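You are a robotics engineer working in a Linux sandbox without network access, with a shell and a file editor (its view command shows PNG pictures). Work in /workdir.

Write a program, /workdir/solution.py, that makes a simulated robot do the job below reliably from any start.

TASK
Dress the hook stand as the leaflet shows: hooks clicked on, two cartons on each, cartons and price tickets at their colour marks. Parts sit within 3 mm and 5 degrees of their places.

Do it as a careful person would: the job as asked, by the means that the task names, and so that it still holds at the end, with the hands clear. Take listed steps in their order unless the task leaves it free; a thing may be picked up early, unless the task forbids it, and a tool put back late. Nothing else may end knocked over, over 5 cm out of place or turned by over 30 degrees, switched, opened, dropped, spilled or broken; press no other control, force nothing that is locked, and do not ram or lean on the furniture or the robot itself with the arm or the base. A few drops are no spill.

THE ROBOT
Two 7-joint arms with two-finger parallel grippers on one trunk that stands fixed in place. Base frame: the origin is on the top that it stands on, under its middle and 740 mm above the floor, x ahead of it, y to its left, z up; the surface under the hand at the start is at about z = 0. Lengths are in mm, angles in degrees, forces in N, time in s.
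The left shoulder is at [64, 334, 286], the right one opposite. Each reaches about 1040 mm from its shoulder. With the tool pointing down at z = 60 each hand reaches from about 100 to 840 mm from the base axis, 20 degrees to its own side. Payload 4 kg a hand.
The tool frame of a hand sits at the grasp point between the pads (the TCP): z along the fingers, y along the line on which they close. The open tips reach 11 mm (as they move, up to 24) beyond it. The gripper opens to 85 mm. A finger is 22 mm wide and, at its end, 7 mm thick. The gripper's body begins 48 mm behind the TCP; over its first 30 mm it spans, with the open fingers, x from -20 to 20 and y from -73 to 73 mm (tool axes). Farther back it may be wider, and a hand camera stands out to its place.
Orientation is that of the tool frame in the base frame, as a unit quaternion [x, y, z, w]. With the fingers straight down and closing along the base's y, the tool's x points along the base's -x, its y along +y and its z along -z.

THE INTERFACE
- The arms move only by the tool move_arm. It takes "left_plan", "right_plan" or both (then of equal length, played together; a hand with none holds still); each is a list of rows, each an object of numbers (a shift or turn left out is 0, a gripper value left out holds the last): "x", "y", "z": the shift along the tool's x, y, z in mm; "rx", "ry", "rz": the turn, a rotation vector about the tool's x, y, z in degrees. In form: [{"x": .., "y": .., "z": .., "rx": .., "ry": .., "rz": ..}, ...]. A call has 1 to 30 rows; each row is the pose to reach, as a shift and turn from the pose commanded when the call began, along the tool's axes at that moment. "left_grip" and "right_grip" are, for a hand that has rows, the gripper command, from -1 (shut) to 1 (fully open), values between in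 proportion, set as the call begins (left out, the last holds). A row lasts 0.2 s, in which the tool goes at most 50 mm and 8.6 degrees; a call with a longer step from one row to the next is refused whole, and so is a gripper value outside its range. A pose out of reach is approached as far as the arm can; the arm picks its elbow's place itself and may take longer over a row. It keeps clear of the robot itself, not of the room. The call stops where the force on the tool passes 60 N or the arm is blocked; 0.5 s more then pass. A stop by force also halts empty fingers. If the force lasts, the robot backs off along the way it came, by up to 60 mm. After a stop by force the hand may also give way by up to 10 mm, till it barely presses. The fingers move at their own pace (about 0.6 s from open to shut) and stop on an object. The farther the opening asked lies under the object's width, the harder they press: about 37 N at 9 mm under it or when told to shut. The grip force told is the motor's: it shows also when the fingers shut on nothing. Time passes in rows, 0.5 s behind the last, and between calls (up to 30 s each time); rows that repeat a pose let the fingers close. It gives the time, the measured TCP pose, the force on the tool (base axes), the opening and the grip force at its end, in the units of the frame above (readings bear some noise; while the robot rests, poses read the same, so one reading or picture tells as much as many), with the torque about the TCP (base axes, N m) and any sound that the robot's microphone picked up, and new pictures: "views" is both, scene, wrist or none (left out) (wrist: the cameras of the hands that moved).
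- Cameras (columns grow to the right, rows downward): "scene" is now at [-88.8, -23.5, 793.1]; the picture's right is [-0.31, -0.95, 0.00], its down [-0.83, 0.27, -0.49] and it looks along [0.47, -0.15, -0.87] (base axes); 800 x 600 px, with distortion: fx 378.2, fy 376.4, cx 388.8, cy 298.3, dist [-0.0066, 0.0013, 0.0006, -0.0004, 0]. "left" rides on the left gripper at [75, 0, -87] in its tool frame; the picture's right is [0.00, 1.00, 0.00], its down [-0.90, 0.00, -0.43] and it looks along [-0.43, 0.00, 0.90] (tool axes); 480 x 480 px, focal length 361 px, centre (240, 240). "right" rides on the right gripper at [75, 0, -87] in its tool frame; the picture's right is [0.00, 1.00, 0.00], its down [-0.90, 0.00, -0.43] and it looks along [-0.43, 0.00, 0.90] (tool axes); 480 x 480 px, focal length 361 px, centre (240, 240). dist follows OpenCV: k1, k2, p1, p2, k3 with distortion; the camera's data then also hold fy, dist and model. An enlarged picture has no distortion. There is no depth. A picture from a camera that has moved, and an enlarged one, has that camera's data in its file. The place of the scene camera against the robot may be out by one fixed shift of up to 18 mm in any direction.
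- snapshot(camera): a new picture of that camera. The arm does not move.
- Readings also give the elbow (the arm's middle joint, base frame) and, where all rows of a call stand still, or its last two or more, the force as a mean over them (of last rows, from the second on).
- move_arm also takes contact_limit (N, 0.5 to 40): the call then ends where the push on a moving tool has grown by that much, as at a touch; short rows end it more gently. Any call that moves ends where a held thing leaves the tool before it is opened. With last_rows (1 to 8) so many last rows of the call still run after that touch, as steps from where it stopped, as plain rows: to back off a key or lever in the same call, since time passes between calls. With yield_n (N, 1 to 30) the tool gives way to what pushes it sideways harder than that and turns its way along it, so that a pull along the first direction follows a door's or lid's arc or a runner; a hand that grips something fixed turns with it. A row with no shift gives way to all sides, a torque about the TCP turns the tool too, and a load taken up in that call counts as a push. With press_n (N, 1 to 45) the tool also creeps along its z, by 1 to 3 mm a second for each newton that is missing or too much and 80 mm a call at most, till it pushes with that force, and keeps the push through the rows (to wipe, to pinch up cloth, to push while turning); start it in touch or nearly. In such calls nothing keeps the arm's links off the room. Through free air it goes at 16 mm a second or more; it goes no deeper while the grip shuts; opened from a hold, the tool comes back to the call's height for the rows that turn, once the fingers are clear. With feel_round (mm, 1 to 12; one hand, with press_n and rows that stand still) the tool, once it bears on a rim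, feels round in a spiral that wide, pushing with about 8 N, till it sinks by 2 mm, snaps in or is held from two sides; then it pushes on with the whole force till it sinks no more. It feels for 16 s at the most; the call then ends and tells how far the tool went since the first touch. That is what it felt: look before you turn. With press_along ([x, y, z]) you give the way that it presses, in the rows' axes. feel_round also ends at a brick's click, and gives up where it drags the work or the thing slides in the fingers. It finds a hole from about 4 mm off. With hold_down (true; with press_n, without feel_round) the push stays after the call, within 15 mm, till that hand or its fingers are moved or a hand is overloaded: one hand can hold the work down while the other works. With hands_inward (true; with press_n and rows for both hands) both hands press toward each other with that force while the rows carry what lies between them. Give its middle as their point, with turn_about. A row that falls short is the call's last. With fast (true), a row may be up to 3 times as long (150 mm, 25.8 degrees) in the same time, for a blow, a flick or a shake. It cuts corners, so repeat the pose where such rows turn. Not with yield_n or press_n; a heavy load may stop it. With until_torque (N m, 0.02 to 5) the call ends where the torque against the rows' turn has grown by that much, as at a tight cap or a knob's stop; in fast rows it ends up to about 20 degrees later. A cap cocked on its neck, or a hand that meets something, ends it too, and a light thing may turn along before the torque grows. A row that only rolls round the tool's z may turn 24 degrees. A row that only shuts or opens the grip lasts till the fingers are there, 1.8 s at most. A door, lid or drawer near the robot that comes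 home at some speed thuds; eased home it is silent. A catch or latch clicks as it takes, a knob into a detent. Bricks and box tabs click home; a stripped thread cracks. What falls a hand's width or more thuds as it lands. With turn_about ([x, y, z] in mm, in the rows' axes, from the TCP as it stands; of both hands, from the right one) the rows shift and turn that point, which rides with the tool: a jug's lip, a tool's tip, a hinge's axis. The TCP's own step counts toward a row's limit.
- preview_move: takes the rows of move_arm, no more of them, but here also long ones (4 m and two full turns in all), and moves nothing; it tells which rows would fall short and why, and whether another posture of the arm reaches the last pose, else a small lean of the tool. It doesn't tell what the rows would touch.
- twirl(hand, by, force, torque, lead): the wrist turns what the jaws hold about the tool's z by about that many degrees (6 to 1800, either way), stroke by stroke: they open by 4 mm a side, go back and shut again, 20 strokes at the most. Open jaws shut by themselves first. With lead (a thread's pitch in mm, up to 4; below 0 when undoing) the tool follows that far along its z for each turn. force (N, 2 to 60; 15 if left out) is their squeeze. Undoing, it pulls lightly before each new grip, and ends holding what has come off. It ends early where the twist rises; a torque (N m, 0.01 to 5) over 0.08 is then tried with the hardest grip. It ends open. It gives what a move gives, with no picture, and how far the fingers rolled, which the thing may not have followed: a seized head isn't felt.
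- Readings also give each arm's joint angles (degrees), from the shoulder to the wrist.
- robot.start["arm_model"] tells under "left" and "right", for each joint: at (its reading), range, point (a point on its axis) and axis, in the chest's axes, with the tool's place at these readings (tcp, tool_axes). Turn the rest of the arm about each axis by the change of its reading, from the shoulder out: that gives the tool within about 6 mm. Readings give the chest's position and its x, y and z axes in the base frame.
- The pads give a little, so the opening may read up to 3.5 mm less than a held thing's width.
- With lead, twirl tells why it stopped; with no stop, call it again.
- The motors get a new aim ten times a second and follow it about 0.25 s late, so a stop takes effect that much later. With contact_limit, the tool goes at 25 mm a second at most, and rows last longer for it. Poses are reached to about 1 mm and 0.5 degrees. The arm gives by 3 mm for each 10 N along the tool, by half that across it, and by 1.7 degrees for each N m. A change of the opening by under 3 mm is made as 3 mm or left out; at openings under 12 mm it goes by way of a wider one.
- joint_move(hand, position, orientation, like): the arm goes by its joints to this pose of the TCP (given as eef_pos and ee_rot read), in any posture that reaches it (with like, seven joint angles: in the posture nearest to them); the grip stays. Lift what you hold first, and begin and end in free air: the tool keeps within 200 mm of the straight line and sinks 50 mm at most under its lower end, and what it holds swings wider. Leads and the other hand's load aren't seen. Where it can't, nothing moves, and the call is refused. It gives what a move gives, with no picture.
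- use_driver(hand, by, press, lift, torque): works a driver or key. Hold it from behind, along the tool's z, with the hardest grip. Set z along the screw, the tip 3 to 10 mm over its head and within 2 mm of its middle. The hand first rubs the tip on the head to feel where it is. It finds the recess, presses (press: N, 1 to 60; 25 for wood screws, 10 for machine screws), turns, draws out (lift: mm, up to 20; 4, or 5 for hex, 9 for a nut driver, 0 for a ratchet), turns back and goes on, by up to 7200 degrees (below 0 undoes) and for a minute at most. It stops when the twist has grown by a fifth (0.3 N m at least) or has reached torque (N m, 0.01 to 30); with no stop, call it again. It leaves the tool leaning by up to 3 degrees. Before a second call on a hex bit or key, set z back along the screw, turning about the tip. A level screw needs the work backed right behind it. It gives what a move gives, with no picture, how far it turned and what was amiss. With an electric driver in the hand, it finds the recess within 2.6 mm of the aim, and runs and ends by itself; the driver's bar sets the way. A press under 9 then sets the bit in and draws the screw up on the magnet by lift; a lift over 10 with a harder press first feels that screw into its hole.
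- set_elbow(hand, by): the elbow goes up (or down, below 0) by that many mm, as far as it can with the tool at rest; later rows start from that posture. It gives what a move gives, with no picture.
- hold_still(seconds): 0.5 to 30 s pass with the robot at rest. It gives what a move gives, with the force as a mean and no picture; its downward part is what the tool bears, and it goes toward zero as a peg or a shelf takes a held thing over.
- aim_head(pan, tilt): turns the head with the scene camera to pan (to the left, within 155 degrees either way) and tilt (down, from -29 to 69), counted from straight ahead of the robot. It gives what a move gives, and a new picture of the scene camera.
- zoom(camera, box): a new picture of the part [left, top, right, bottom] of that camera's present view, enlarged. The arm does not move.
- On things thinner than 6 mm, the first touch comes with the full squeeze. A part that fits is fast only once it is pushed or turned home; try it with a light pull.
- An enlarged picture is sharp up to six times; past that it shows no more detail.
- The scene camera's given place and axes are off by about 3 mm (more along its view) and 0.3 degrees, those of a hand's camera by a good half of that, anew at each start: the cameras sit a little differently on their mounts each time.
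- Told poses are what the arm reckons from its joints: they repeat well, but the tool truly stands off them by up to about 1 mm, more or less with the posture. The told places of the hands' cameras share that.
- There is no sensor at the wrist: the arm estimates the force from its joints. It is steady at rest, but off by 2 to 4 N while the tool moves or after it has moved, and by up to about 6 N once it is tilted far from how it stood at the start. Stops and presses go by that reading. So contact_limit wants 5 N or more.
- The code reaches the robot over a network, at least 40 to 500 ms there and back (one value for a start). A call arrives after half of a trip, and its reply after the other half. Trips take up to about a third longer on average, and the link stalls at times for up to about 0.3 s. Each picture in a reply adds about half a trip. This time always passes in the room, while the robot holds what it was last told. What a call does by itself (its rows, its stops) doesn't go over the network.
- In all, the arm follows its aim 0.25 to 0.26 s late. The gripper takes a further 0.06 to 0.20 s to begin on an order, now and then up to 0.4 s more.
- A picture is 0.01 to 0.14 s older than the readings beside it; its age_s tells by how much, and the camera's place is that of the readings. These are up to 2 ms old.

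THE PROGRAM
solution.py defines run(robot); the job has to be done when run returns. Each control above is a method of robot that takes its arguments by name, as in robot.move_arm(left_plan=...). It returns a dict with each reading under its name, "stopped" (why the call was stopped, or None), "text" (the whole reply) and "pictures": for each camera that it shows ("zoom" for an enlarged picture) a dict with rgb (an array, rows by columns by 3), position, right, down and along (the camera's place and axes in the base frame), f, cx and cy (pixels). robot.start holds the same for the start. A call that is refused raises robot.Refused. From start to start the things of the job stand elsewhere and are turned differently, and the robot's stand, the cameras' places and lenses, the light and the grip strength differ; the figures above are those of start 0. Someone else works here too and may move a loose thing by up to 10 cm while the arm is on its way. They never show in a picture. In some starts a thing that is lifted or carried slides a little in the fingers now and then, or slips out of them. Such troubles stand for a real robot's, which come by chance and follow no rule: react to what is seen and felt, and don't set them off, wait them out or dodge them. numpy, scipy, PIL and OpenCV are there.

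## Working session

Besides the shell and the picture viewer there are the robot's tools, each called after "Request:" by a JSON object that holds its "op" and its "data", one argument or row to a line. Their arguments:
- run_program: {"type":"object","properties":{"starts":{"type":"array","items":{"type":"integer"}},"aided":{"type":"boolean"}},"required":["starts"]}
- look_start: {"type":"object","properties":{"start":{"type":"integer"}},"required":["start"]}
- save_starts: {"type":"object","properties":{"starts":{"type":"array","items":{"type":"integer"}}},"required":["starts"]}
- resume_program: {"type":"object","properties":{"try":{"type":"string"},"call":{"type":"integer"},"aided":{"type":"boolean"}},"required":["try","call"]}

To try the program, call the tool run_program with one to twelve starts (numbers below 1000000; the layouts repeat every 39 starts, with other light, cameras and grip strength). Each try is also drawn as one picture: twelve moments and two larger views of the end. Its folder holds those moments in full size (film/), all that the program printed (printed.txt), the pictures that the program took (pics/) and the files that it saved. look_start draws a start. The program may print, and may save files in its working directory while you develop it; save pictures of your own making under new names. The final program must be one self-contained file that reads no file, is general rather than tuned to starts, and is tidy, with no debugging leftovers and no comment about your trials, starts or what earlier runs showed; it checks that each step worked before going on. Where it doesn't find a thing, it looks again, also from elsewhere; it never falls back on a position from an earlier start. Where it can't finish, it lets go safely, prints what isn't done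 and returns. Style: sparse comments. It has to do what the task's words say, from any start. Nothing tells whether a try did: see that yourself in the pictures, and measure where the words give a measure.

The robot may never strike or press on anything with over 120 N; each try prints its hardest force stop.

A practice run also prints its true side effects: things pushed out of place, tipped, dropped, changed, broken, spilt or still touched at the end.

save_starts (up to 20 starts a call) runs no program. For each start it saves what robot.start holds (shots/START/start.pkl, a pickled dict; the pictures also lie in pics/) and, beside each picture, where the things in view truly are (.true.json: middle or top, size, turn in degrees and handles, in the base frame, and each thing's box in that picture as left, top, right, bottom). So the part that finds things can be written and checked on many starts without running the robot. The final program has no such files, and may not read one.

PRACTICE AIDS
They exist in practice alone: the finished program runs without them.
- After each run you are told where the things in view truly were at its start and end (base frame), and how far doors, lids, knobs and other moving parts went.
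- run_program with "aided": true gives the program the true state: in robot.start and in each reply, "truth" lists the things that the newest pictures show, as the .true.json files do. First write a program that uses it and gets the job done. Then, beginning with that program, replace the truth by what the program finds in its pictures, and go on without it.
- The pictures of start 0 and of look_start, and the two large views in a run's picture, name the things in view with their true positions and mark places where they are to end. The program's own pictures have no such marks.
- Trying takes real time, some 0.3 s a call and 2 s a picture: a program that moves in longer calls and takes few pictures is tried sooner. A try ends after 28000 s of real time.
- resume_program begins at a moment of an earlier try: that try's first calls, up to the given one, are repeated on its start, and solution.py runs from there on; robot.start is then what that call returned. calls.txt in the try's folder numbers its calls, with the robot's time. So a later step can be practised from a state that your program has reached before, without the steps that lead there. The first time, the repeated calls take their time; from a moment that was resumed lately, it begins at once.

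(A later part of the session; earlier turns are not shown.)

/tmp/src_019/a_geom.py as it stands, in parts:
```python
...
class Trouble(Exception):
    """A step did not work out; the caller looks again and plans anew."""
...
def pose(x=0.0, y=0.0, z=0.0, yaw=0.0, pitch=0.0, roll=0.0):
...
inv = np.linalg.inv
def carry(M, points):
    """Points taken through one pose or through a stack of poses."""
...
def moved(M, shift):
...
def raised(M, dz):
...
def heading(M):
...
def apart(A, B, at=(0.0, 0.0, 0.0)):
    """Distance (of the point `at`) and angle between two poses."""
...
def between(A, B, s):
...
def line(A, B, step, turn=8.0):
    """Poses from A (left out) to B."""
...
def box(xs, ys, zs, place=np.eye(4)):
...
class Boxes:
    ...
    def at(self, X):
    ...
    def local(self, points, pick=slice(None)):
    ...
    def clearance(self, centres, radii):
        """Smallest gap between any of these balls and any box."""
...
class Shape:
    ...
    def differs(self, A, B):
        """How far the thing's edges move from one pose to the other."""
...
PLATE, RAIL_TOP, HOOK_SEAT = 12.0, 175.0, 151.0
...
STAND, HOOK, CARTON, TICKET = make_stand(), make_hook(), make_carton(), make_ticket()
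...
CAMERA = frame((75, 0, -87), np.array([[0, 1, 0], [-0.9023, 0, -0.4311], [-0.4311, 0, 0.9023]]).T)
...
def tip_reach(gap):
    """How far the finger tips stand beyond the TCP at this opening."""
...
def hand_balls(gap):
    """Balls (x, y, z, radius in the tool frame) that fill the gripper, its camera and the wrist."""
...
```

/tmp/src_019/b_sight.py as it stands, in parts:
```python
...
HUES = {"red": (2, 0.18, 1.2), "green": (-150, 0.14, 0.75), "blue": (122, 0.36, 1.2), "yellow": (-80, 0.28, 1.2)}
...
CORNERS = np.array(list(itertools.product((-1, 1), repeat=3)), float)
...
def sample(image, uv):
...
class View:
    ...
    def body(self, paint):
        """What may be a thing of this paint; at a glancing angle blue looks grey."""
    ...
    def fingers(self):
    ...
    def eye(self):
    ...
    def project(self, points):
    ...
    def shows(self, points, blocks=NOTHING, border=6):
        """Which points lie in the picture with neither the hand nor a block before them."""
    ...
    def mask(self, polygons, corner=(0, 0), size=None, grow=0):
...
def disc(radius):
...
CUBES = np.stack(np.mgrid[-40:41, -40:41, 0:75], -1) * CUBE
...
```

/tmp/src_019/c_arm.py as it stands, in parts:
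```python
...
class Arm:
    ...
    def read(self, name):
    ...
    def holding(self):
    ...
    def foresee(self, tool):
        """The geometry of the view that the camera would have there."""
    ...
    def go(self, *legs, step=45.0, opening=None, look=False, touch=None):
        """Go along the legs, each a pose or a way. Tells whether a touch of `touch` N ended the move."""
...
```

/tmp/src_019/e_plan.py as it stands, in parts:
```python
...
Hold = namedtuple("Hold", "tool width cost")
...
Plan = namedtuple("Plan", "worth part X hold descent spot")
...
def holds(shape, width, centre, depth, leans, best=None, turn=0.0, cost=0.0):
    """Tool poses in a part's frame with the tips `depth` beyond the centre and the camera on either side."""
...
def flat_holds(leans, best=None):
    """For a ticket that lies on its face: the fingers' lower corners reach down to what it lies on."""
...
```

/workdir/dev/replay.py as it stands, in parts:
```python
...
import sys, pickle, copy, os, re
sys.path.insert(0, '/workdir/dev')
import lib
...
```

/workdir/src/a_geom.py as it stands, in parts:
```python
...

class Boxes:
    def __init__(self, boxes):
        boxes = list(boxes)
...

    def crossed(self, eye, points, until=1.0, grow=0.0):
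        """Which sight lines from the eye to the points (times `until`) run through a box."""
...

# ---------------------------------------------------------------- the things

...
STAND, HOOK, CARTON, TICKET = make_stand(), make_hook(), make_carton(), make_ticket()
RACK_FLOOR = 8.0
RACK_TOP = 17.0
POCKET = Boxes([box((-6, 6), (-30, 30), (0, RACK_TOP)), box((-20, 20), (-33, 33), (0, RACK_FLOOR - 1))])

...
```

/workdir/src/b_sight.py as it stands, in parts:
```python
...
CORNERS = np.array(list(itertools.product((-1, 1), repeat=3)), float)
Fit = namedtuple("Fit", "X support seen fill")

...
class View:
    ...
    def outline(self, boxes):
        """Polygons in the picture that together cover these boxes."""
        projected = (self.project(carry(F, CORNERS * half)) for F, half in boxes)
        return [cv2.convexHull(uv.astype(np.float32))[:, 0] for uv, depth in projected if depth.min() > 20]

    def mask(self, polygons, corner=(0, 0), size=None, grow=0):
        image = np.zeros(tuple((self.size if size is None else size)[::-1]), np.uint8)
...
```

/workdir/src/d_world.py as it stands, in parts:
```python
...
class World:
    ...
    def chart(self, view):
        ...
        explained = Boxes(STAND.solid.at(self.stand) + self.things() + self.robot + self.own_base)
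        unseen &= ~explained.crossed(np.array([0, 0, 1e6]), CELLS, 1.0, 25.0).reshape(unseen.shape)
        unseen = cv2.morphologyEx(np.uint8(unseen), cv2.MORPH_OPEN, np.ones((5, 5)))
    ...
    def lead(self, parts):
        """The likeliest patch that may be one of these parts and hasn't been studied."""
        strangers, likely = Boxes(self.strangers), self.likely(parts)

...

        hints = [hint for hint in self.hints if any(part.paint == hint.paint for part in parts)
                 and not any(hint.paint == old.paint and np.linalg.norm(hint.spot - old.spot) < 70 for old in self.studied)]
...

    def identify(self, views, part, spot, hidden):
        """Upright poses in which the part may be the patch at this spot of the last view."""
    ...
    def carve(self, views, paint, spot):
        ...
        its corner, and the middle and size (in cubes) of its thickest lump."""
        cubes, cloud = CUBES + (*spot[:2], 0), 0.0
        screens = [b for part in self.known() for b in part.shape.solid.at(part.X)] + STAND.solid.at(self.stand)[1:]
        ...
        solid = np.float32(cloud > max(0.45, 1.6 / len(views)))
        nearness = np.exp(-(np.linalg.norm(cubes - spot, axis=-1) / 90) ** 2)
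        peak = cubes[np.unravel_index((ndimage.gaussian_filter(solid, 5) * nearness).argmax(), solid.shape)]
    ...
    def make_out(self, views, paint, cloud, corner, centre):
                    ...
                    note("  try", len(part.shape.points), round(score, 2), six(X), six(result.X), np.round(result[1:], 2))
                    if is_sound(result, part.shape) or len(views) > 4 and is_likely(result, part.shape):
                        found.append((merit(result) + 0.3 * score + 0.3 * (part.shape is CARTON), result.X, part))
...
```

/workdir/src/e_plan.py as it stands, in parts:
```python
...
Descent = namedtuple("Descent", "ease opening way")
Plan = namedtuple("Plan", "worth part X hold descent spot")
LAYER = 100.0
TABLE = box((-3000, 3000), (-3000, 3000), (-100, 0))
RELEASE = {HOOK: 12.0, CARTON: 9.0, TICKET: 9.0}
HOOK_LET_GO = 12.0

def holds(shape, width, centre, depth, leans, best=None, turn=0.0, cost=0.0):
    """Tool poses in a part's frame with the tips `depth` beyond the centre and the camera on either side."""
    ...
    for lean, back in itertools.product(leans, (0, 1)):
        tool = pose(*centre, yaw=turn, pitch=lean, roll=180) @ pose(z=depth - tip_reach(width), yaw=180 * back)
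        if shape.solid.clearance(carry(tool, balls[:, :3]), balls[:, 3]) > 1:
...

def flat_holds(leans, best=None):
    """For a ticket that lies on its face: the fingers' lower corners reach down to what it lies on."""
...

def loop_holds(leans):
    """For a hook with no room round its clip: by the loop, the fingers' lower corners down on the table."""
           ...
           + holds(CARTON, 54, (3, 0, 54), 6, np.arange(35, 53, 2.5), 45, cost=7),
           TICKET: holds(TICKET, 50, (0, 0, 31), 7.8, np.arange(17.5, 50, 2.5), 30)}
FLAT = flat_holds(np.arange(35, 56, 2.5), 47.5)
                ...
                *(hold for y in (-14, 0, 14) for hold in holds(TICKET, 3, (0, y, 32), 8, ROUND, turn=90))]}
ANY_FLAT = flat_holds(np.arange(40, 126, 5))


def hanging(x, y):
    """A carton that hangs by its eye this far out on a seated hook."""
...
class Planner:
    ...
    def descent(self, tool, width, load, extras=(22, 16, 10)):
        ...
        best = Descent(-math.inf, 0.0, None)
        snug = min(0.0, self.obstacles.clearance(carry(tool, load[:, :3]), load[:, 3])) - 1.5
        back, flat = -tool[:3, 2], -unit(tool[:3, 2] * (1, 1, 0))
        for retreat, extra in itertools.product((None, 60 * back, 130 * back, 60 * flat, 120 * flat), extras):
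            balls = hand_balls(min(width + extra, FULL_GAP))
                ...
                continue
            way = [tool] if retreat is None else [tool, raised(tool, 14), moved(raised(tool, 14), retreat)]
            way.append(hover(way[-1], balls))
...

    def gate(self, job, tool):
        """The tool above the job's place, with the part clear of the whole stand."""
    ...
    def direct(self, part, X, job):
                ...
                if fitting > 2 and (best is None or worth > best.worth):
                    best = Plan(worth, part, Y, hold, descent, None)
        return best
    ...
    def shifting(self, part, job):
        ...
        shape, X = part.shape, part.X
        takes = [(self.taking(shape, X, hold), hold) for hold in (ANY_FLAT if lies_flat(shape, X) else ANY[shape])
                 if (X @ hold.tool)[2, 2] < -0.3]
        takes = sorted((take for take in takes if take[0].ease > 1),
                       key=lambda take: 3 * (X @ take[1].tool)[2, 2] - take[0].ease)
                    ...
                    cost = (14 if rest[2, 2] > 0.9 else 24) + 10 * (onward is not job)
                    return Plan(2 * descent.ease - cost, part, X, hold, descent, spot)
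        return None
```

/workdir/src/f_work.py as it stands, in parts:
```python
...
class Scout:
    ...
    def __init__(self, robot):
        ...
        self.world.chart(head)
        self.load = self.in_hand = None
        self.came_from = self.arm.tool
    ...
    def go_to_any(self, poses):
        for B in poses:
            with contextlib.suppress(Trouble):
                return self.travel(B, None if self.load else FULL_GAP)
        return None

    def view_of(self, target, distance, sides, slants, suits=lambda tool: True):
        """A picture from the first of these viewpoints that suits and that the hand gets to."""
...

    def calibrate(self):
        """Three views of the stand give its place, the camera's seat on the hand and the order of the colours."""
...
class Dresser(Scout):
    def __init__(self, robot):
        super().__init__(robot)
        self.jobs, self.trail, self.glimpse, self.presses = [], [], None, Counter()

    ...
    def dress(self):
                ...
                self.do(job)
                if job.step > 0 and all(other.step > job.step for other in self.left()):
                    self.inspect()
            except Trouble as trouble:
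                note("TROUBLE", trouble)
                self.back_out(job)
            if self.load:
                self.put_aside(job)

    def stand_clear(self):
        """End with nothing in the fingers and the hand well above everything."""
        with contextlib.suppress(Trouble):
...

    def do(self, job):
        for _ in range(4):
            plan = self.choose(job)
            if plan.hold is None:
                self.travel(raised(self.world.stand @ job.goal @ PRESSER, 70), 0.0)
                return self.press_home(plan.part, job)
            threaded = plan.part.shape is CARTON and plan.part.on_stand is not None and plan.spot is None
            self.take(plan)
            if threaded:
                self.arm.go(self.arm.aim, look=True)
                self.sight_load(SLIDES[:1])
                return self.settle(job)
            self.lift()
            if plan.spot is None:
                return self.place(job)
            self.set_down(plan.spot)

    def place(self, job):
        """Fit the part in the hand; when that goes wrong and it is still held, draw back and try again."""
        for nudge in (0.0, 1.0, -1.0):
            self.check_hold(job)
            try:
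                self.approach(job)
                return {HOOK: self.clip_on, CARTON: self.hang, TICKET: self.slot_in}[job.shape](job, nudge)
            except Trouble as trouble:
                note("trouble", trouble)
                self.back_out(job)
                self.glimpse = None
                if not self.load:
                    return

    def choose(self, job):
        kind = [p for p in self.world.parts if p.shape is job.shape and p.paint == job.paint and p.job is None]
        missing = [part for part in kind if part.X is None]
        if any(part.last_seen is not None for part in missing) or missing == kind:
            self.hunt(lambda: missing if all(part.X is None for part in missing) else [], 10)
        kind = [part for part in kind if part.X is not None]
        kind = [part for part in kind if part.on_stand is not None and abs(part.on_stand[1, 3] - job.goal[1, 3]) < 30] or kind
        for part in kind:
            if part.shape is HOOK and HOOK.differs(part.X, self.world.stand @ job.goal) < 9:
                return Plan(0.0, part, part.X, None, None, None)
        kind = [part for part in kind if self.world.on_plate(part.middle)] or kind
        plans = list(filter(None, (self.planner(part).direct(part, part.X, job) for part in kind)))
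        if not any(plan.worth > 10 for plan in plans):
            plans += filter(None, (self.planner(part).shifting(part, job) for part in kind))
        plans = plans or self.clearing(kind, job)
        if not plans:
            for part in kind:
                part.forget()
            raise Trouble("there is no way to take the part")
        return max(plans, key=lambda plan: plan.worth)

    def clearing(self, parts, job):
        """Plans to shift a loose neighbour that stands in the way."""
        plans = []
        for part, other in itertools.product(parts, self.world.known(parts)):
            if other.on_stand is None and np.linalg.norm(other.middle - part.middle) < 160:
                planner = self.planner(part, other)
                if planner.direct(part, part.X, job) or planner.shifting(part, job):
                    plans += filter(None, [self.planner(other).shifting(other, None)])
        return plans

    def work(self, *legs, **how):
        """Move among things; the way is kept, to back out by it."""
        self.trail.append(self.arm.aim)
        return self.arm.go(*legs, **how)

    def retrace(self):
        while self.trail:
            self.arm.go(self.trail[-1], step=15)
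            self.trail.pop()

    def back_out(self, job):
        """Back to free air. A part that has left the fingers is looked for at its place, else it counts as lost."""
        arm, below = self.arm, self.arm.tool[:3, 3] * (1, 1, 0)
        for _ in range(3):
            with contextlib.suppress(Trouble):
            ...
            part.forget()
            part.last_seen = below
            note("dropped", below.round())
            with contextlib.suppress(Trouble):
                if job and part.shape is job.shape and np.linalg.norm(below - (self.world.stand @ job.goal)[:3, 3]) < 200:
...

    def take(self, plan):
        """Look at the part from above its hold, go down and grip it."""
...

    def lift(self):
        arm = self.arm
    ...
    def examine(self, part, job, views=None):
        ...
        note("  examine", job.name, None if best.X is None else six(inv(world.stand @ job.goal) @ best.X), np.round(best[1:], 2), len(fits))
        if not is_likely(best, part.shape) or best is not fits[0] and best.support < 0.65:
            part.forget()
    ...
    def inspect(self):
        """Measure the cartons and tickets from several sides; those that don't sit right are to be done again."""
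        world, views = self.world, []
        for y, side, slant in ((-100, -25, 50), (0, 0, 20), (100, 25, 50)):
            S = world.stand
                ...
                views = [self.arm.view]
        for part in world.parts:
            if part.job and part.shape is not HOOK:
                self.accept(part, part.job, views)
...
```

View /tmp/m.png

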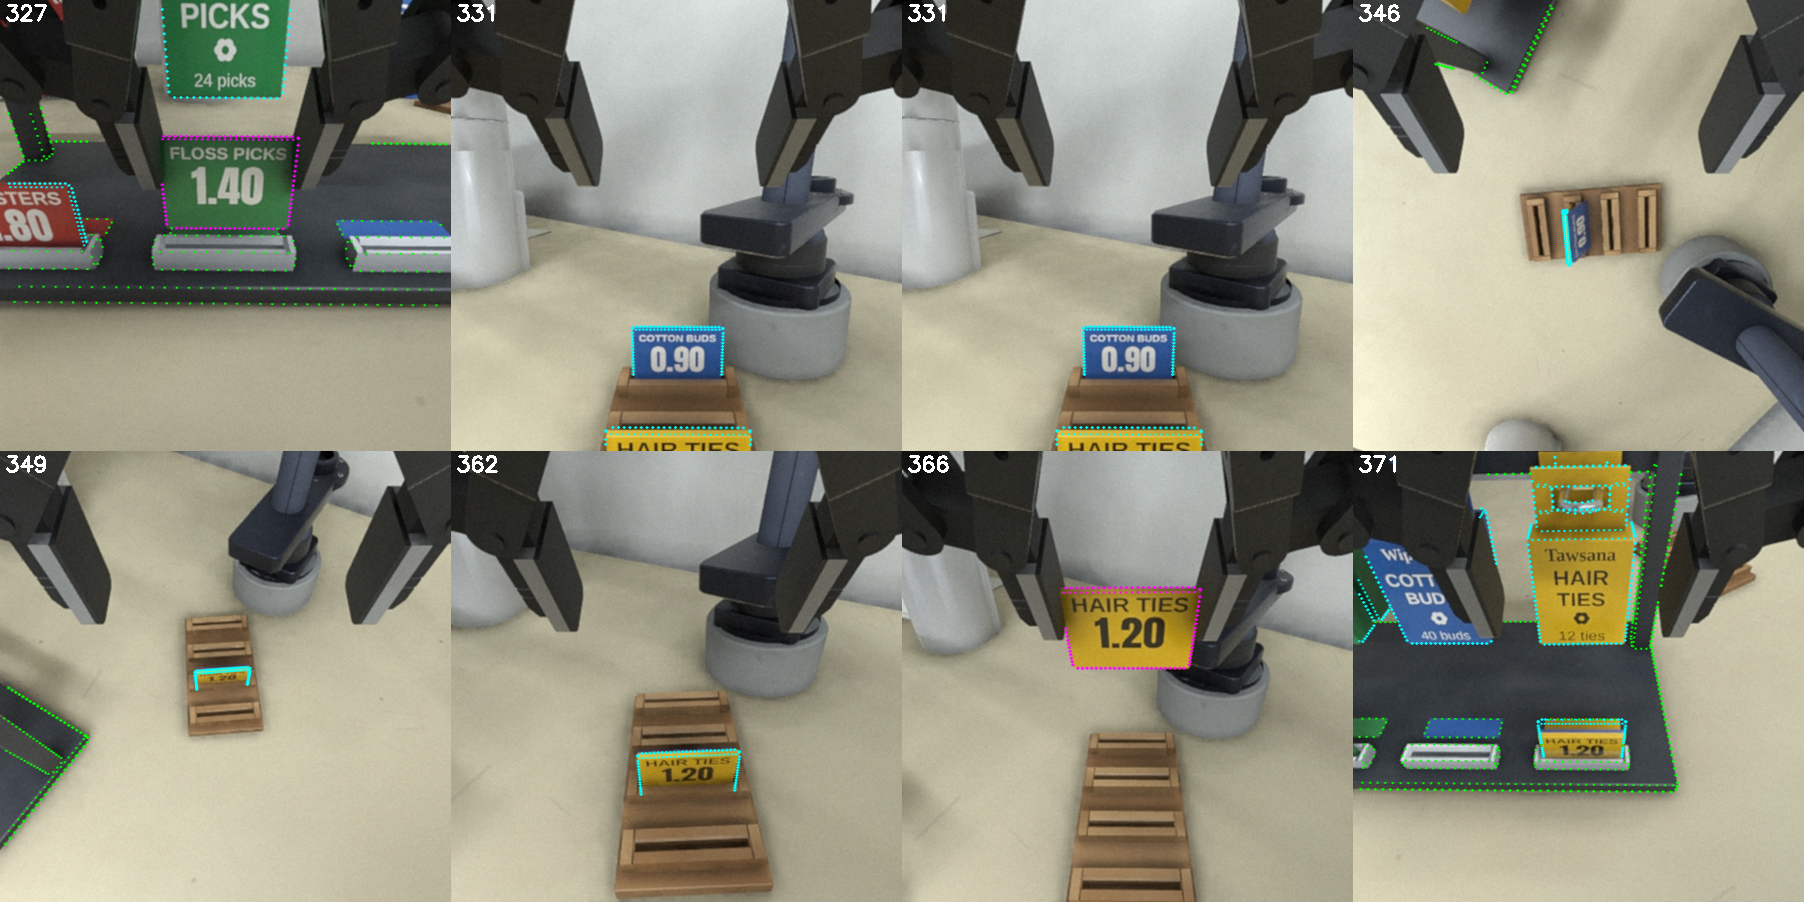

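```bash
cd /workdir; cat > /tmp/e23.py <<'E'
import sys; sys.path.insert(0,'/workdir/dev')
from edit import *
cut(A,'    def crossed(self','# ---------------------------------------------------------------- the things','''    def entry(self, eye, points, grow=0.0):
        """Where each sight line, counted from 0 at the eye to 1 at its point, first meets a box."""
        if not len(self.frames) or not len(points):
            return np.full(len(points), np.inf)
        start = self.local(eye[None])
        way = self.local(points) - start
        way[np.abs(way) < 1e-9] = 1e-9
        half = self.halves[:, None] + grow
        a, b = (-half - start) / way, (half - start) / way
        enter, leave = np.minimum(a, b).max(2), np.maximum(a, b).min(2)
        return np.where((enter < leave) & (leave > 0), enter, np.inf).min(0)

    def crossed(self, eye, points, until=1.0, grow=0.0):
        return self.entry(eye, points, grow) < until

    def heights(self, points):
        """How high the boxes stand over these spots."""
        return ZENITH[2] * (1 - self.entry(ZENITH, points * (1, 1, 0)))


''')
sub(A,'''class Boxes:
''','''ZENITH = np.array([0.0, 0.0, 1e7])


class Boxes:
''')
sub(A,'''RACK_FLOOR = 8.0
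RACK_TOP = 17.0
''','''RACK_FLOOR, RACK_TOP = 8.0, 17.0
TABLE = box((-3000, 3000), (-3000, 3000), (-100, 0))
''')
sub(E,'''TABLE = box((-3000, 3000), (-3000, 3000), (-100, 0))
''','')
cut(B,'''        projected = (self.project(carry(F, CORNERS''','    def mask(self','''        projected = (self.project(carry(F, FRAMEWORK * half)) for F, half in boxes)
        return [cv2.convexHull(np.float32(uv[depth > 20]))[:, 0] for uv, depth in projected if (depth > 20).sum() > 2]

    def depths(self, blocks):
        """For each pixel, the least depth at which a block stands in or next to it."""
        rows, columns = np.mgrid[2:self.size[1]:4, 2:self.size[0]:4]
        flat = (np.stack([columns.ravel(), rows.ravel()], 1) - self.centre) / self.focal
        depth = blocks.entry(self.eye, carry(self.camera, np.column_stack([flat, np.ones(len(flat))])), 1.0)
        depth = cv2.erode(np.float32(depth.clip(0, 5000)).reshape(rows.shape), disc(1))
        return cv2.resize(depth, tuple(self.size), interpolation=cv2.INTER_NEAREST)

''')
sub(B,'''Fit = namedtuple''','''FRAMEWORK = np.array([p for p in itertools.product(np.linspace(-1, 1, 9), repeat=3) if np.sort(np.abs(p))[1] == 1])
Fit = namedtuple''')
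s=open(D).read().replace('.crossed(np.array([0, 0, 1e6]), CELLS','.crossed(ZENITH, CELLS'); open(D,'w').write(s)
cut(D,'        strangers, likely = Boxes(self.strangers), self.likely(parts)','        hints = [hint for hint in self.hints if any(','''        likely = self.likely(parts)

        def worth(hint):
            return hint.size * likely[np.linalg.norm(CELLS - hint.spot, axis=1) < 60].max(initial=0.0)

''')
cut(D,'        cubes, cloud = CUBES','        nearness =','''        cubes, pro, con, screens = CUBES + (*spot[:2], 0), 0.0, 0.0, Boxes(self.screens())
        for view in views:
            shown = cv2.dilate(self.shown(view, paint), disc(1))
            unclear = np.max([shown, self.explained(view, paint), view.fingers, view.body(paint) * (paint in HUES)], axis=0)
            uv, depth = view.project(cubes)
            pro = pro + sample(shown, uv)
            con = con + sample(np.float32(1 - unclear), uv) * (depth < sample(view.depths(screens), uv) + 8)
        cloud = (pro - 1.5 * con) / np.maximum(pro + con, max(2, 0.6 * len(views)))
        cloud[self.on_plate(cubes) & (cubes[..., 2] < PLATE - 1)] = -1
        solid = np.float32(cloud > 0.55)
''')
sub(D,'''if is_sound(result, part.shape) or len(views) > 4 and is_likely(result, part.shape):''',
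 '''good = is_sound(result, part.shape) or len(views) > 3 and is_likely(result, part.shape)
                    if good and self.can_be(part.shape, result.X):''')
sub(D,'''    def identify(self''','''    def can_be(self, shape, X):
        """No part is sunk into the table or the plate."""
        return Boxes([TABLE, STAND.solid.at(self.stand)[0]]).clearance(carry(X, shape.hull), 0.0) > -(4 if shape is HOOK else 2.5)

    def identify(self''')

# planning
sub(E,'''Plan = namedtuple("Plan", "worth part X hold descent spot")''','''Plan = namedtuple("Plan", "action part worth X hold descent spot", defaults=[None] * 5)''')
sub(E,'Plan(worth, part, Y, hold, descent, None)','Plan("fit", part, worth, Y, hold, descent)')
sub(E,'Plan(2 * descent.ease - cost, part, X, hold, descent, spot)','Plan("shift", part, 2 * descent.ease - cost, X, hold, descent, spot)')
sub(E,'''def holds(shape, width, centre, depth, leans, best=None, turn=0.0, cost=0.0):''','''def holds(shape, width, centre, depth, leans, best=None, turn=0.0, cost=0.0, about=np.eye(4)):''')
sub(E,'''        tool = pose(*centre, yaw=turn,''','''        tool = about @ pose(*centre, yaw=turn,''')
cut(E,'def flat_holds','def loop_holds','''def flat_holds(leans, best=None, width=50, roll=0):
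    """For a ticket that lies on its face: the fingers' lower corners reach down to what it lies on."""
    found = []
    for lean in leans:
        sine, cosine = math.sin(math.radians(lean)), math.cos(math.radians(lean))
        z = np.clip(17 * cosine / 0.6, -14, 14) - 11 * sine * np.clip(cosine / 0.6, -1, 1)
        found += holds(TICKET, width, (11 * abs(cosine) - 1.7, 0, z), 0, [lean], best, cost=6, about=pose(z=19, roll=roll))
    return found


''')
sub(E,'''ANY_FLAT = flat_holds(np.arange(40, 126, 5))
''','''ANY_FLAT = flat_holds(np.arange(40, 141, 5)) + flat_holds(np.arange(40, 141, 5), width=38, roll=90)
DRAG_GAP = 6.0


def any_holds(shape, X):
    return [hold for hold in (ANY_FLAT if lies_flat(shape, X) else ANY[shape]) if (X @ hold.tool)[2, 2] < -0.3]


def presses(shape, X):
    """Holds in which the finger tips merely bear on top of a part, those near its middle first."""
    middle, solid, balls = carry(X, shape.middle), Boxes(shape.solid.at(X)), hand_balls(DRAG_GAP)
    spots = middle + [(x, y, 0) for x, y in itertools.product(range(-42, 43, 7), repeat=2)]
    tops = np.array([solid.heights(spots + shift) for shift in ((0, 0, 0), (3, 0, 0), (-3, 0, 0), (0, 3, 0), (0, -3, 0))])
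    spots[:, 2] = tops[0]
    spots = spots[tops.min(0) > tops.max(0).clip(0) - 2.5]
    spots = spots[np.argsort(np.linalg.norm((spots - middle)[:, :2], axis=1))]
    for spot in spots[::1 + len(spots) // 30]:
        for side, lean, back in itertools.product(range(0, 360, 20), (10, 25, 35, 44, 52), (0, 180)):
            tool = pose(*spot, side, lean, 180) @ pose(-10.5, 0, -tip_reach(DRAG_GAP), back)
            if solid.clearance(carry(tool, balls[:, :3]), balls[:, 3]) > -2:
                yield Hold(inv(X) @ tool, 0.0, np.linalg.norm((spot - middle)[:2]) / 10)
''')
sub(E,'np.arange(17.5, 50, 2.5), 30)','np.arange(17.5, 56, 2.5), 30)')
sub(E,'''        takes = [(self.taking(shape, X, hold), hold) for hold in (ANY_FLAT if lies_flat(shape, X) else ANY[shape])
                 if (X @ hold.tool)[2, 2] < -0.3]
''','''        takes = [(self.taking(shape, X, hold), hold) for hold in any_holds(shape, X)]
''')
open(E,'a').write('''
    def room_at(self, tools, balls):
        room = self.reach.room(tools) + 1
        return room - 30 if room < 1 else min(room, self.gap(tools, balls))

    def dragging(self, part):
        """A way to draw a part that can't be gripped, under the finger tips, to where there is more room for the hand."""
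        shape, X, middle, balls = part.shape, part.X, part.middle, hand_balls(DRAG_GAP)
        grips = any_holds(shape, X)[::3 if shape is not TICKET else 1]
        tips = list(itertools.islice((hold for hold in presses(shape, X) if self.room_at(X @ hold.tool, balls) > 1.5), 80))
        snug = min(2.0, self.obstacles.clearance(carry(raised(X, 4), shape.hull), 0.0) - 0.5)

        def room(Y):
            return min(4.0, max((self.room_at(Y @ hold.tool, hand_balls(hold.width + 16)) for hold in grips), default=-99))

        ways, now = [], room(X)
        for x, y, turn in itertools.product(range(-90, 91, 15), range(-60, 61, 20), (0, 20, -20, 40, -40)) if tips else ():
            way = poses_along([X, pose(*middle, heading(self.world.stand)) @ pose(x, y, 0, turn - heading(self.world.stand)) @ moved(X, -middle)], 10)
            end = carry(way[-1], shape.middle)
            if (self.world.on_plate(end, -10 if self.world.on_plate(middle) else 10) == self.world.on_plate(middle)
                    and self.world.depth_on_top(end) > 50 and self.obstacles.clearance(carry(way, shape.hull) + (0, 0, 4), 0.0) > snug):
                ways.append((room(way[-1]) - now - math.hypot(x, y) / 60 - abs(turn) / 30, way))
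        for gain, way in sorted(ways, key=lambda item: -item[0])[:60]:
            for hold in tips if gain > 1 else ():
                if self.room_at(way @ hold.tool, balls) > 1.2:
                    there, back = (self.descent(Y @ hold.tool, 0.0, None, (DRAG_GAP,)) for Y in (X, way[-1]))
                    if min(there.ease, back.ease) > 1:
                        return Plan("drag", part, gain - 60, X, hold, there, way[-1])
        return None
''')
sub(E,'''        snug = min(0.0, self.obstacles.clearance(carry(tool, load[:, :3]), load[:, 3])) - 1.5
''','''        load = hand_balls(0)[:1] if load is None else load
        snug = min(0.0, self.obstacles.clearance(carry(tool, load[:, :3]), load[:, 3])) - 1.5
''')
E
python3 /tmp/e23.py; cat > /tmp/t12.py <<'E'
import sys,time; sys.path.insert(0,'/workdir/dev')
from replay import *
import lib, warnings; warnings.simplefilter('ignore')
r=Run('019_start0'); W=r.world(10**6); S=W.stand; jobs=jobs_for(W.colours)
def test(shape,paint,Y):
    p=[q for q in W.parts if q.shape is shape and q.paint==paint][-1] if shape is TICKET else max((q for q in W.parts if q.shape is shape and q.paint==paint),key=lambda q:q.X[0,3])
    keep=p.X; p.X=S@Y; P=Planner(W.reach,W,[p]); out=[]; t=time.time()
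    for i in range(3):
        e=max((P.taking(shape,p.X,h).ease for h in any_holds(shape,p.X)),default=-9)
        if e>1: out.append(f'grip {e:.1f}'); break
        d=P.dragging(p)
        if d is None: out.append('STUCK'); break
        m=carry(inv(S)@d.spot,shape.middle); T=inv(S)@d.X@d.hold.tool
        out.append(f'drag to {m[:2].round()} turn {apart(d.X,d.spot)[1]:.0f} lean {math.degrees(math.acos(-T[2,2])):.0f} az {math.degrees(math.atan2(-T[1,2],-T[0,2])):.0f} off {d.hold.cost*10:.0f}'); p.X=d.spot
    p.X=keep; return out,round(time.time()-t,1)
for x,y,yaw in [(24,-115,52),(38,36,98),(0,0,0),(-10,100,45),(60,-43,45),(85,0,0),(85,0,45),(85,129,90),(10,-60,90)]:
    print('ticket',x,y,yaw,*test(TICKET,'red',pose(x,y,12,yaw)@TICKET.rests[1]),flush=True)
for x,y,yaw in [(30,0,90),(40,-129,0),(60,40,45),(80,0,90),(10,-100,130)]:
    print('carton',x,y,yaw,*test(CARTON,'red',pose(x,y,12,yaw)@CARTON.rests[1]),flush=True)
E
timeout 550 python3 /tmp/t12.py 2>&1 | tail -20
```

```text
ticket 24 -115 52 ['STUCK'] 1.5
ticket 38 36 98 ['grip 1.1'] 0.5
ticket 0 0 0 ['STUCK'] 9.0
ticket -10 100 45 ['STUCK'] 9.3
ticket 60 -43 45 ['STUCK'] 18.4
ticket 85 0 0 ['drag to [70. 20.] turn 20 lean 35 az -40 off 0', 'grip 2.7'] 13.6
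ticket 85 0 45 ['drag to [85. 20.] turn 20 lean 35 az 20 off 10', 'drag to [70. 20.] turn 0 lean 25 az -20 off 20', 'grip 2.9'] 24.2
ticket 85 129 90 ['grip 3.9'] 0.6
ticket 10 -60 90 ['STUCK'] 1.4
carton 30 0 90 ['STUCK'] 2.7
carton 40 -129 0 ['drag to [  55. -129.] turn 0 lean 52 az -0 off 20', 'grip 4.4'] 4.9
carton 60 40 45 ['drag to [60. 40.] turn 40 lean 44 az 20 off 29', 'grip 3.9'] 9.0
carton 80 0 90 ['drag to [80. 60.] turn 40 lean 44 az -0 off 0', 'drag to [80. 80.] turn 0 lean 35 az -0 off 0', 'STUCK'] 18.8
carton 10 -100 130 ['drag to [  55. -160.] turn 0 lean 52 az -40 off 49', 'grip 2.8'] 6.6
```

```bash
cd /workdir; cat > /tmp/t13.py <<'E'
import sys,time; sys.path.insert(0,'/workdir/dev')
from replay import *
import lib, warnings; warnings.simplefilter('ignore')
r=Run('019_start0'); W=r.world(10**6); S=W.stand
print([(p.paint,six(inv(S)@p.X)[:3]) for p in W.known() if p.shape is TICKET], six(S), W.reach.shoulder)
P=Planner(W.reach,W,[p for p in W.parts if p.shape is TICKET and p.paint in('red','green')]); balls=hand_balls(6.)
for y in (-129,-86,0,86,129):
  print('y',y)
  for x in (-30,-15,0,15,30,45,60):
    best=[]
    for side,lean,back in itertools.product(range(0,360,15),(0,10,20,30,35,40,45,50,55,60,65,70),(0,180)):
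        T=S@pose(x,y,15,side,lean,180)@pose(-10.5,0,-tip_reach(6),back)
        if P.reach.room(T)>0 and P.gap(T,balls)>1.5: best.append((side,lean,back))
    print('  ',x,len(best),best[::1+len(best)//6])
E
timeout 550 python3 /tmp/t13.py 2>&1 | tail -42 | cut -c1-200
```

```text
[('red', [113.1, -129.5, 9.1]), ('green', [113.1, -43.5, 9.3]), ('blue', [117.6, 43.7, 11.0]), ('yellow', [117.4, 129.8, 11.3])] [255.1, -301.7, -0.1, 0.1, 0.0, 0.0] [  60.1 -330.   285.8]
y -129
   -30 1 [(105, 70, 180)]
   -15 0 []
   0 0 []
   15 0 []
   30 0 []
   45 1 [(0, 55, 0)]
   60 13 [(0, 45, 0), (15, 45, 0), (30, 55, 0), (330, 55, 0), (345, 55, 0)]
y -86
   -30 2 [(105, 65, 180), (105, 70, 180)]
   -15 1 [(120, 70, 180)]
   0 1 [(120, 70, 180)]
   15 0 []
   30 0 []
   45 1 [(0, 55, 0)]
   60 12 [(0, 40, 0), (0, 55, 0), (15, 55, 0), (345, 45, 0)]
y 0
   -30 7 [(105, 55, 0), (120, 55, 180), (255, 55, 180), (255, 65, 180)]
   -15 4 [(120, 50, 0), (120, 50, 180), (120, 55, 0), (120, 55, 180)]
   0 1 [(240, 65, 180)]
   15 0 []
   30 0 []
   45 1 [(0, 55, 0)]
   60 8 [(0, 40, 0), (0, 50, 0), (15, 50, 0), (345, 45, 0)]
y 86
   -30 4 [(120, 30, 0), (120, 35, 0), (120, 40, 0), (135, 40, 0)]
   -15 2 [(135, 40, 0), (135, 45, 0)]
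   0 0 []
   15 0 []
   30 0 []
   45 1 [(0, 55, 0)]
   60 7 [(0, 40, 0), (0, 50, 0), (15, 50, 0), (345, 50, 0)]
y 129
   -30 1 [(135, 40, 0)]
   -15 0 []
   0 0 []
   15 0 []
   30 0 []
   45 1 [(0, 55, 0)]
   60 3 [(0, 45, 0), (15, 45, 0), (345, 45, 0)]
```

```bash
cd /workdir; cat > /tmp/e24.py <<'E'
import sys; sys.path.insert(0,'/workdir/dev')
from edit import *
cut(E,'def presses(','def hanging(','''def presses(shape, X, front):
    """Holds in which the finger tips merely bear on top of a part, at its middle or toward its near edge."""
    middle, solid, balls = carry(X, shape.middle), Boxes(shape.solid.at(X)), hand_balls(DRAG_GAP)
    spots = middle + [(x, y, 0) for x, y in itertools.product(range(-51, 52, 3), repeat=2)]
    tops = np.array([solid.heights(spots + shift) for shift in ((0, 0, 0), (3, 0, 0), (-3, 0, 0), (0, 3, 0), (0, -3, 0))])
    spots[:, 2] = tops[0]
    spots = spots[tops.min(0) > tops.max(0).clip(0) - 2.5]
    for out, side in itertools.product((0, 12, 25, 200) if len(spots) else (), front + np.arange(0, 360, 15)):
        spot = spots[np.linalg.norm((spots - pose(*middle, side)[:3] @ (out, 0, 0, 1))[:, :2], axis=1).argmin()]
        for lean, back in itertools.product((10, 25, 35, 45, 50, 55), (0, 180)):
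            tool = pose(*spot, side, lean, 180) @ pose(-10.5, 0, -tip_reach(DRAG_GAP), back)
            if solid.clearance(carry(tool, balls[:, :3]), balls[:, 3]) > -2:
                yield Hold(inv(X) @ tool, 0.0, 0.0)


''')
cut(E,'    def dragging(self',None,'''    def dragging(self, part):
        """A way to draw a part that can't be gripped, under the finger tips, to where there is more room for the hand."""
        world, shape, X, middle, balls = self.world, part.shape, part.X, part.middle, hand_balls(DRAG_GAP)
        front, on_plate = heading(world.stand), world.on_plate(middle)
        grips = any_holds(shape, X)[::1 if shape is TICKET else 3]
        tips = [hold for hold in presses(shape, X, front) if self.room_at(X @ hold.tool, balls) > 1.2]
        snug = min(2.0, self.obstacles.clearance(carry(raised(X, 4), shape.hull), 0.0) - 0.5)

        def room(Y):
            hand = max((self.room_at(Y @ hold.tool, hand_balls(hold.width + 16)) for hold in grips), default=-12)
            return np.clip(hand, -12, 4) + 0.1 * self.obstacles.clearance(carry(Y, shape.middle[None]) + (0, 0, 85), 0.0)

        ways, now = [], room(X)
        for x, y, turn in itertools.product(range(-90, 91, 15), (0, 25, -25, 55, -55), (0, 25, -25, 50, -50, 75, -75)):
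            way = poses_along([X, pose(*middle, front) @ pose(x, y, 0, turn - front) @ moved(X, -middle)], 10)
            end = carry(way[-1], shape.middle)
            if (tips and world.on_plate(end, -10 if on_plate else 10) == on_plate and world.depth_on_top(end) > 50
                    and self.obstacles.clearance(carry(way, shape.hull) + (0, 0, 4), 0.0) > snug):
                ways.append((room(way[-1]) - now - math.hypot(x, y) / 60 - abs(turn) / 40, way))
        for gain, way in sorted((item for item in ways if item[0] > 0.7), key=lambda item: -item[0])[:80]:
            for hold in tips[::1 + len(tips) // 100]:
                if self.room_at(way[-1] @ hold.tool, balls) > 1 and self.room_at(way @ hold.tool, balls) > 1:
                    there, back = (self.descent(Y @ hold.tool, 0.0, None, (DRAG_GAP,)) for Y in (X, way[-1]))
                    if min(there.ease, back.ease) > 0.8:
                        return Plan("drag", part, gain - 60, X, hold, there, way[-1])
        return None
''')
sub(E,'''        for retreat, extra in itertools.product((None, 60 * back, 130 * back, 60 * flat, 120 * flat), extras):''',
'''        exits = [(0, None), (14, 60 * back), (14, 130 * back), (14, 60 * flat), (14, 120 * flat), (3, 90 * back)]
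        for (lift, retreat), extra in itertools.product(exits, extras):''')
sub(E,'[tool, raised(tool, 14), moved(raised(tool, 14), retreat)]','[tool, raised(tool, lift), moved(raised(tool, lift), retreat)]')

cut(F,'    def do(self, job):','    def place(self, job):','''    def do(self, job):
        """Shift, drag or clear the way until the part can be fitted, and fit it."""
        for _ in range(8):
            plan = self.choose(job)
            note("plan", plan.action, plan.part.paint, six(plan.part.X), plan.worth and round(plan.worth, 1), plan.hold and six(plan.hold.tool)[3:], plan.descent and (plan.descent.opening, len(plan.descent.way)), None if plan.spot is None else six(plan.spot))
            if plan.action == "press":
                self.travel(raised(self.world.stand @ job.goal @ PRESSER, 70), 0.0)
                return self.press_home(plan.part, job)
            if plan.action == "drag":
                self.drag(plan)
            elif plan.action == "unhang":
                self.unhang(plan)
            elif plan.action == "shift":
                self.take(plan)
                self.lift()
                self.set_down(plan.spot)
            elif self.left()[0].step < job.step:
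                return None
            elif plan.part.shape is CARTON and plan.part.on_stand is not None:
                self.take(plan)
                self.arm.go(self.arm.aim, look=True)
                self.sight_load(SLIDES[:1])
                return self.settle(job)
            else:
                self.take(plan)
                self.lift()
                return self.place(job)

''')
cut(F,'    def choose(self, job):','    def work(self','''    def choose(self, job):
        world = self.world
        hung = [part for part in self.hung() if abs(part.on_stand[1, 3] - job.goal[1, 3]) < 30]
        if job.step == 1 and hung:
            hung[0].job = None
            if len(hung) > 1:
                return self.unhanging(hung[:1])
        kind = [p for p in world.parts if p.shape is job.shape and p.paint == job.paint and p.job is None]
        missing = [part for part in kind if part.X is None]
        if any(part.last_seen is not None for part in missing) or missing == kind:
            self.hunt(lambda: missing if all(part.X is None for part in missing) else [], 10)
        kind = [part for part in kind if part.X is not None]
        if not kind:
            raise Trouble("the part can't be found")
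        kind = [part for part in kind if part.on_stand is not None and abs(part.on_stand[1, 3] - job.goal[1, 3]) < 30] or kind
        for part in kind:
            if part.shape is HOOK and HOOK.differs(part.X, world.stand @ job.goal) < 9:
                return Plan("press", part)
        kind = [part for part in kind if world.on_plate(part.middle)] or kind
        too_early = self.left()[0].step < job.step and world.on_plate(kind[0].middle)
        plans = [] if too_early else list(filter(None, (self.planner(part).direct(part, part.X, job) for part in kind)))
        if not any(plan.worth > 10 for plan in plans):
            plans += filter(None, (self.planner(part).shifting(part, job) for part in kind))
        plans = plans or self.clearing(kind, job) or list(filter(None, (self.planner(part).dragging(part) for part in kind)))
        if plans:
            return max(plans, key=lambda plan: plan.worth)
        over = [other for other in self.hung() if other not in kind and world.on_plate(kind[0].middle, 20)
                and np.linalg.norm((other.middle - kind[0].middle)[:2]) < 130]
        if over:
            return self.unhanging(sorted(over, key=lambda other: abs(carry(inv(other.X), kind[0].middle)[1]) // 43))
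        for part in kind:
            part.forget()
        raise Trouble("there is no way to take the part")

    def clearing(self, parts, job):
        """Plans to shift a loose neighbour that stands in the way."""
        plans = []
        for part, other in itertools.product(parts, self.world.known(parts)):
            if other.on_stand is None and np.linalg.norm(other.middle - part.middle) < 160:
                planner = self.planner(part, other)
                if planner.direct(part, part.X, job) or planner.shifting(part, job):
                    plans += filter(None, [self.planner(other).shifting(other, None)])
        return plans

    def hung(self):
        """The cartons on the hooks, the foremost first."""
        cartons = [part for part in self.world.known() if part.shape is CARTON and part.on_stand is not None]
        return sorted(cartons, key=lambda part: -part.on_stand[0, 3])

    def job_at(self, carton):
        return min((job for job in self.jobs if job.shape is CARTON), key=lambda job: apart(job.goal, carton.on_stand)[0])

    def unhanging(self, cartons):
        """A plan to take off the first of these cartons that has none before it and that the hand gets at."""
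        for part in cartons:
            if part is next(other for other in self.hung() if abs((other.on_stand - part.on_stand)[1, 3]) < 30):
                plan = self.planner(part).direct(part, part.X, self.job_at(part))
                if plan:
                    return plan._replace(action="unhang")
        raise Trouble("the carton that is in the way can't be taken off")

''')
cut(F,'    def take(self, plan):','    def lift(self):','''    def confirm(self, part, X, top, opening):
        """Measure a part from the pose `top` above its hold or, if it isn't seen well from there, from elsewhere."""
        arm, world = self.arm, self.world
        screens = Boxes(world.screens([part]))

        def shown(tool):
            view = arm.foresee(tool)
            return min(0.6, view.shows(carry(X, part.shape.hull), screens).mean()) * shows_face(view, part.shape, X)

        if shown(top) > 0.55:
            self.travel(top, opening)
        else:
            sides = math.degrees(math.atan2(*(top @ CAMERA - X)[1::-1, 3])) + np.array([0, 40, -40, 90, -90, 180])
            poses = sorted(self.viewpoints(part.middle, 330, sides, (25, 40, 10, 55)), key=shown, reverse=True)
            if not self.go_to_any(poses[:4]):
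                raise Trouble("there is no place to look from")
        self.notice()
        if part.X is None:
            raise Trouble("the part has gone")
        result = world.measure(part, part.X, [arm.view], 3.0)
        note("  part", six(result.X), np.round(result[1:], 2), round(part.shape.differs(X, result.X), 1))
        if not is_likely(result, part.shape):
            part.forget()
            raise Trouble("the part is not as it seemed")
        part.X = result.X
        return min((part.X @ twin for twin in part.shape.twins), key=lambda Y: apart(X, Y)[1])

    def reach_for(self, plan):
        """Look at the part once more and go down to its hold; tells its pose."""
        arm, part, hold, X, descent = self.arm, plan.part, plan.hold, plan.X, plan.descent
        for _ in range(3):
            before, X = X, self.confirm(part, X, descent.way[-1], descent.opening)
            shift, planner = part.shape.differs(before, X), self.planner(part)
            descent = planner.taking(part.shape, X, hold) if hold.width else planner.pressing(X, hold)
            if descent.ease < 0.3:
                raise Trouble("there is no room for the hand")
            if shift < 10:
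                break
        else:
            raise Trouble("the part doesn't stay in its place")
        tool, *way, top = descent.way
        if max(apart(arm.tool, top)) > 15:
            self.travel(top, descent.opening)
        elif abs(descent.opening - arm.gap) > 3 or shift > 3:
            arm.go(top, opening=descent.opening)
        self.trail = [top]
        for M in way[::-1] + [tool] * (hold.width > 0):
            first = between(arm.aim, M, min(1.0, 25 / max(apart(arm.aim, M)[0], 1)))
            if arm.go(first, M, touch=8) and apart(arm.tool, M)[0] > 2:
                part.forget()
                raise Trouble("the hand met something")
            self.trail.append(M)
        return X

    def take(self, plan):
        arm, part, hold = self.arm, plan.part, plan.hold
        self.reach_for(plan)
        tool, opening = self.trail.pop(), arm.gap
        arm.fingers(hold.width - CARTON_SQUEEZE if part.shape is CARTON else 0.0)
        if part.shape is TICKET and arm.gap > hold.width + 0.4:
            arm.fingers(arm.gap + 6)
            arm.fingers(0.0)
        note("  gap", arm.gap, arm.read("finger_force"), np.round(apart(arm.tool, tool), 1))
        if not arm.holding() or abs(arm.gap - hold.width) > 4:
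            arm.fingers(opening)
            part.forget()
            raise Trouble("the grip missed")
        self.load, self.in_hand, self.glimpse, part.on_stand, part.job = part, inv(hold.tool), None, None, None

    def drag(self, plan):
        arm, part, hold = self.arm, plan.part, plan.hold
        X = self.reach_for(plan)
        goal = plan.spot @ inv(plan.X) @ X
        if not arm.go(raised(X @ hold.tool, 2), raised(X @ hold.tool, -5), touch=6) or (arm.tool - X @ hold.tool)[2, 3] > 4:
            part.forget()
            raise Trouble("the finger tips did not come to bear on the part")
        start = raised(arm.aim, -1.0)
        note("  bear", six(inv(X @ hold.tool) @ arm.tool), arm.read("force"))
        arm.go(start, line(start, goal @ inv(X) @ start, 5, 3), step=5)
        note("  drawn", arm.read("force"))
        part.X, part.on_stand, part.spread = goal, None, LEANING
        self.trail = (self.planner(part).pressing(goal, hold).way or [None, *self.trail[::-1]])[:0:-1]
        self.retrace()
        part.forget()

    def unhang(self, plan):
        arm, job, x = self.arm, self.job_at(plan.part), plan.part.on_stand[0, 3]
        self.take(plan)
        arm.go(arm.aim, look=True)
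        self.sight_load(SLIDES[:1])
        self.trail = [self.planner().gate(job, inv(self.in_hand))]
        if arm.go(self.bring(raised(hanging(x, job.goal[1, 3]), 3.5)), self.bring(job.near), touch=6):
            self.trail = []
            part = self.let_go(job)
            self.withdraw(45, 35)
            self.examine(part, job)
            raise Trouble("the carton won't come off")
        self.retrace()
        self.put_aside(job)

''')
sub(E,'''self.descent(Y @ hold.tool, 0.0, None, (DRAG_GAP,)) for Y''','''self.pressing(Y, hold) for Y''')
sub(E,'''    def gate(self''','''    def pressing(self, X, hold):
        return self.descent(X @ hold.tool, 0.0, hand_balls(0)[:1], (DRAG_GAP,))

    def gate(self''')
sub(E,'''        load = hand_balls(0)[:1] if load is None else load
''','')
sub(F,'''        if not is_likely(best, part.shape) or best is not fits[0] and best.support < 0.65:''',
'''        if not is_likely(best, part.shape) or best is not fits[0] and best.support < 0.65 or not world.can_be(part.shape, best.X):''')
cut(F,'''            with contextlib.suppress(Trouble):
                if job and part.shape is job.shape''','    def confirm(self','''            self.shaken |= self.world.on_plate(below, 120)
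            with contextlib.suppress(Trouble):
                if job and part.shape is job.shape and apart(self.fell_at, self.world.stand @ job.goal)[0] < 90:
                    self.view_of(carry(self.world.stand @ job.goal, part.shape.middle), 300, [heading(self.world.stand)], (35, 45, 25))
                    self.examine(part, job)

''')
sub(F,'''arm, below = self.arm, self.arm.tool[:3, 3] * (1, 1, 0)
''','''arm, where = self.arm, self.arm.tool @ self.in_hand
''')
sub(F,'''            part.last_seen = below
            note("dropped", below.round())
            self.shaken |= self.world.on_plate(below, 120)''','''            part.last_seen = where[:3, 3] * (1, 1, 0)
            note("dropped", part.last_seen.round())
            self.shaken |= self.world.on_plate(part.last_seen, 120) and bool(self.hung())''')
sub(F,'apart(self.fell_at, self.world','apart(where, self.world')
sub(F,'''self.load = self.in_hand = None''','''self.load, self.in_hand = None, np.eye(4)''')
sub(F,'''self.jobs, self.trail, self.glimpse, self.presses = [], [], None, Counter()''','''self.jobs, self.trail, self.presses = [], [], Counter()
        self.glimpse, self.shaken = None, False''')
sub(F,'''                if job.step > 0 and all(other.step > job.step for other in self.left()):
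                    self.inspect()
            except Trouble as trouble:
                note("TROUBLE", trouble)
                self.back_out(job)
            if self.load:
                self.put_aside(job)
''','''            except Trouble as trouble:
                note("TROUBLE", trouble)
                self.back_out(job)
            if self.load:
                self.put_aside(job)
            if self.shaken or job.step > 0 and all(other.step > job.step for other in self.left()):
                self.inspect()
''')
cut(F,'''        world, views = self.world, []
        for y, side, slant''','''        for part in world.parts:
            if part.job and''','''        world, views, self.shaken = self.world, [], False
        for y, side, slant in ((-100, -25, 50), (0, 0, 20), (100, 25, 50)):
            S = world.stand
            with contextlib.suppress(Trouble):
                views.append(self.view_of(carry(S, (60, y, 90)), 370, heading(S) + np.array([side, 0]), (slant, 35, 20)))
                if not self.sight_stand(5.0):
                    self.find_stand_again()
                    views = [self.arm.view]
                self.notice()
''')
sub(F,'''            if part.job and part.shape is not HOOK:''','''            if views and part.job and part.shape is not HOOK:''')
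cut(F,'    def view_of(self','    def calibrate','''    def view_of(self, target, distance, sides, slants):
        """A picture from the first of these viewpoints that the hand gets to."""
        if self.go_to_any(self.viewpoints(target, distance, sides, slants)) is None:
            raise Trouble("there is no place to look from")
        return self.arm.view

''')
E
python3 /tmp/e24.py; sed -i "s/ off {d.hold.cost\*10:.0f}//" /tmp/t12.py; timeout 550 python3 /tmp/t12.py 2>&1 | tail -20
```

```text
ticket 24 -115 52 ['drag to [  84. -170.] turn 25 lean 55 az 0', 'grip 5.0'] 9.4
ticket 38 36 98 ['grip 1.9'] 0.6
ticket 0 0 0 ['STUCK'] 8.2
ticket -10 100 45 ['STUCK'] 1.2
ticket 60 -43 45 ['drag to [ 60. -98.] turn 0 lean 45 az 0', 'drag to [ 60. -98.] turn 25 lean 50 az 0', 'grip 2.3'] 18.3
ticket 85 0 0 ['STUCK'] 8.5
ticket 85 0 45 ['drag to [70. 25.] turn 25 lean 35 az 15', 'grip 4.3'] 8.7
ticket 85 129 90 ['grip 3.9'] 0.7
ticket 10 -60 90 ['STUCK'] 0.8
carton 30 0 90 ['STUCK'] 5.5
carton 40 -129 0 ['grip 3.6'] 0.6
carton 60 40 45 ['drag to [60. 40.] turn 50 lean 45 az 15', 'grip 2.0'] 6.2
carton 80 0 90 ['drag to [50. -0.] turn 50 lean 45 az -45', 'drag to [ 35. -55.] turn 25 lean 50 az -60', 'drag to [ 50. -80.] turn 0 lean 35 az -15'] 16.9
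carton 10 -100 130 ['drag to [  55. -155.] turn 0 lean 55 az -60', 'drag to [  85. -180.] turn 50 lean 45 az 0', 'grip 5.4'] 8.8
```

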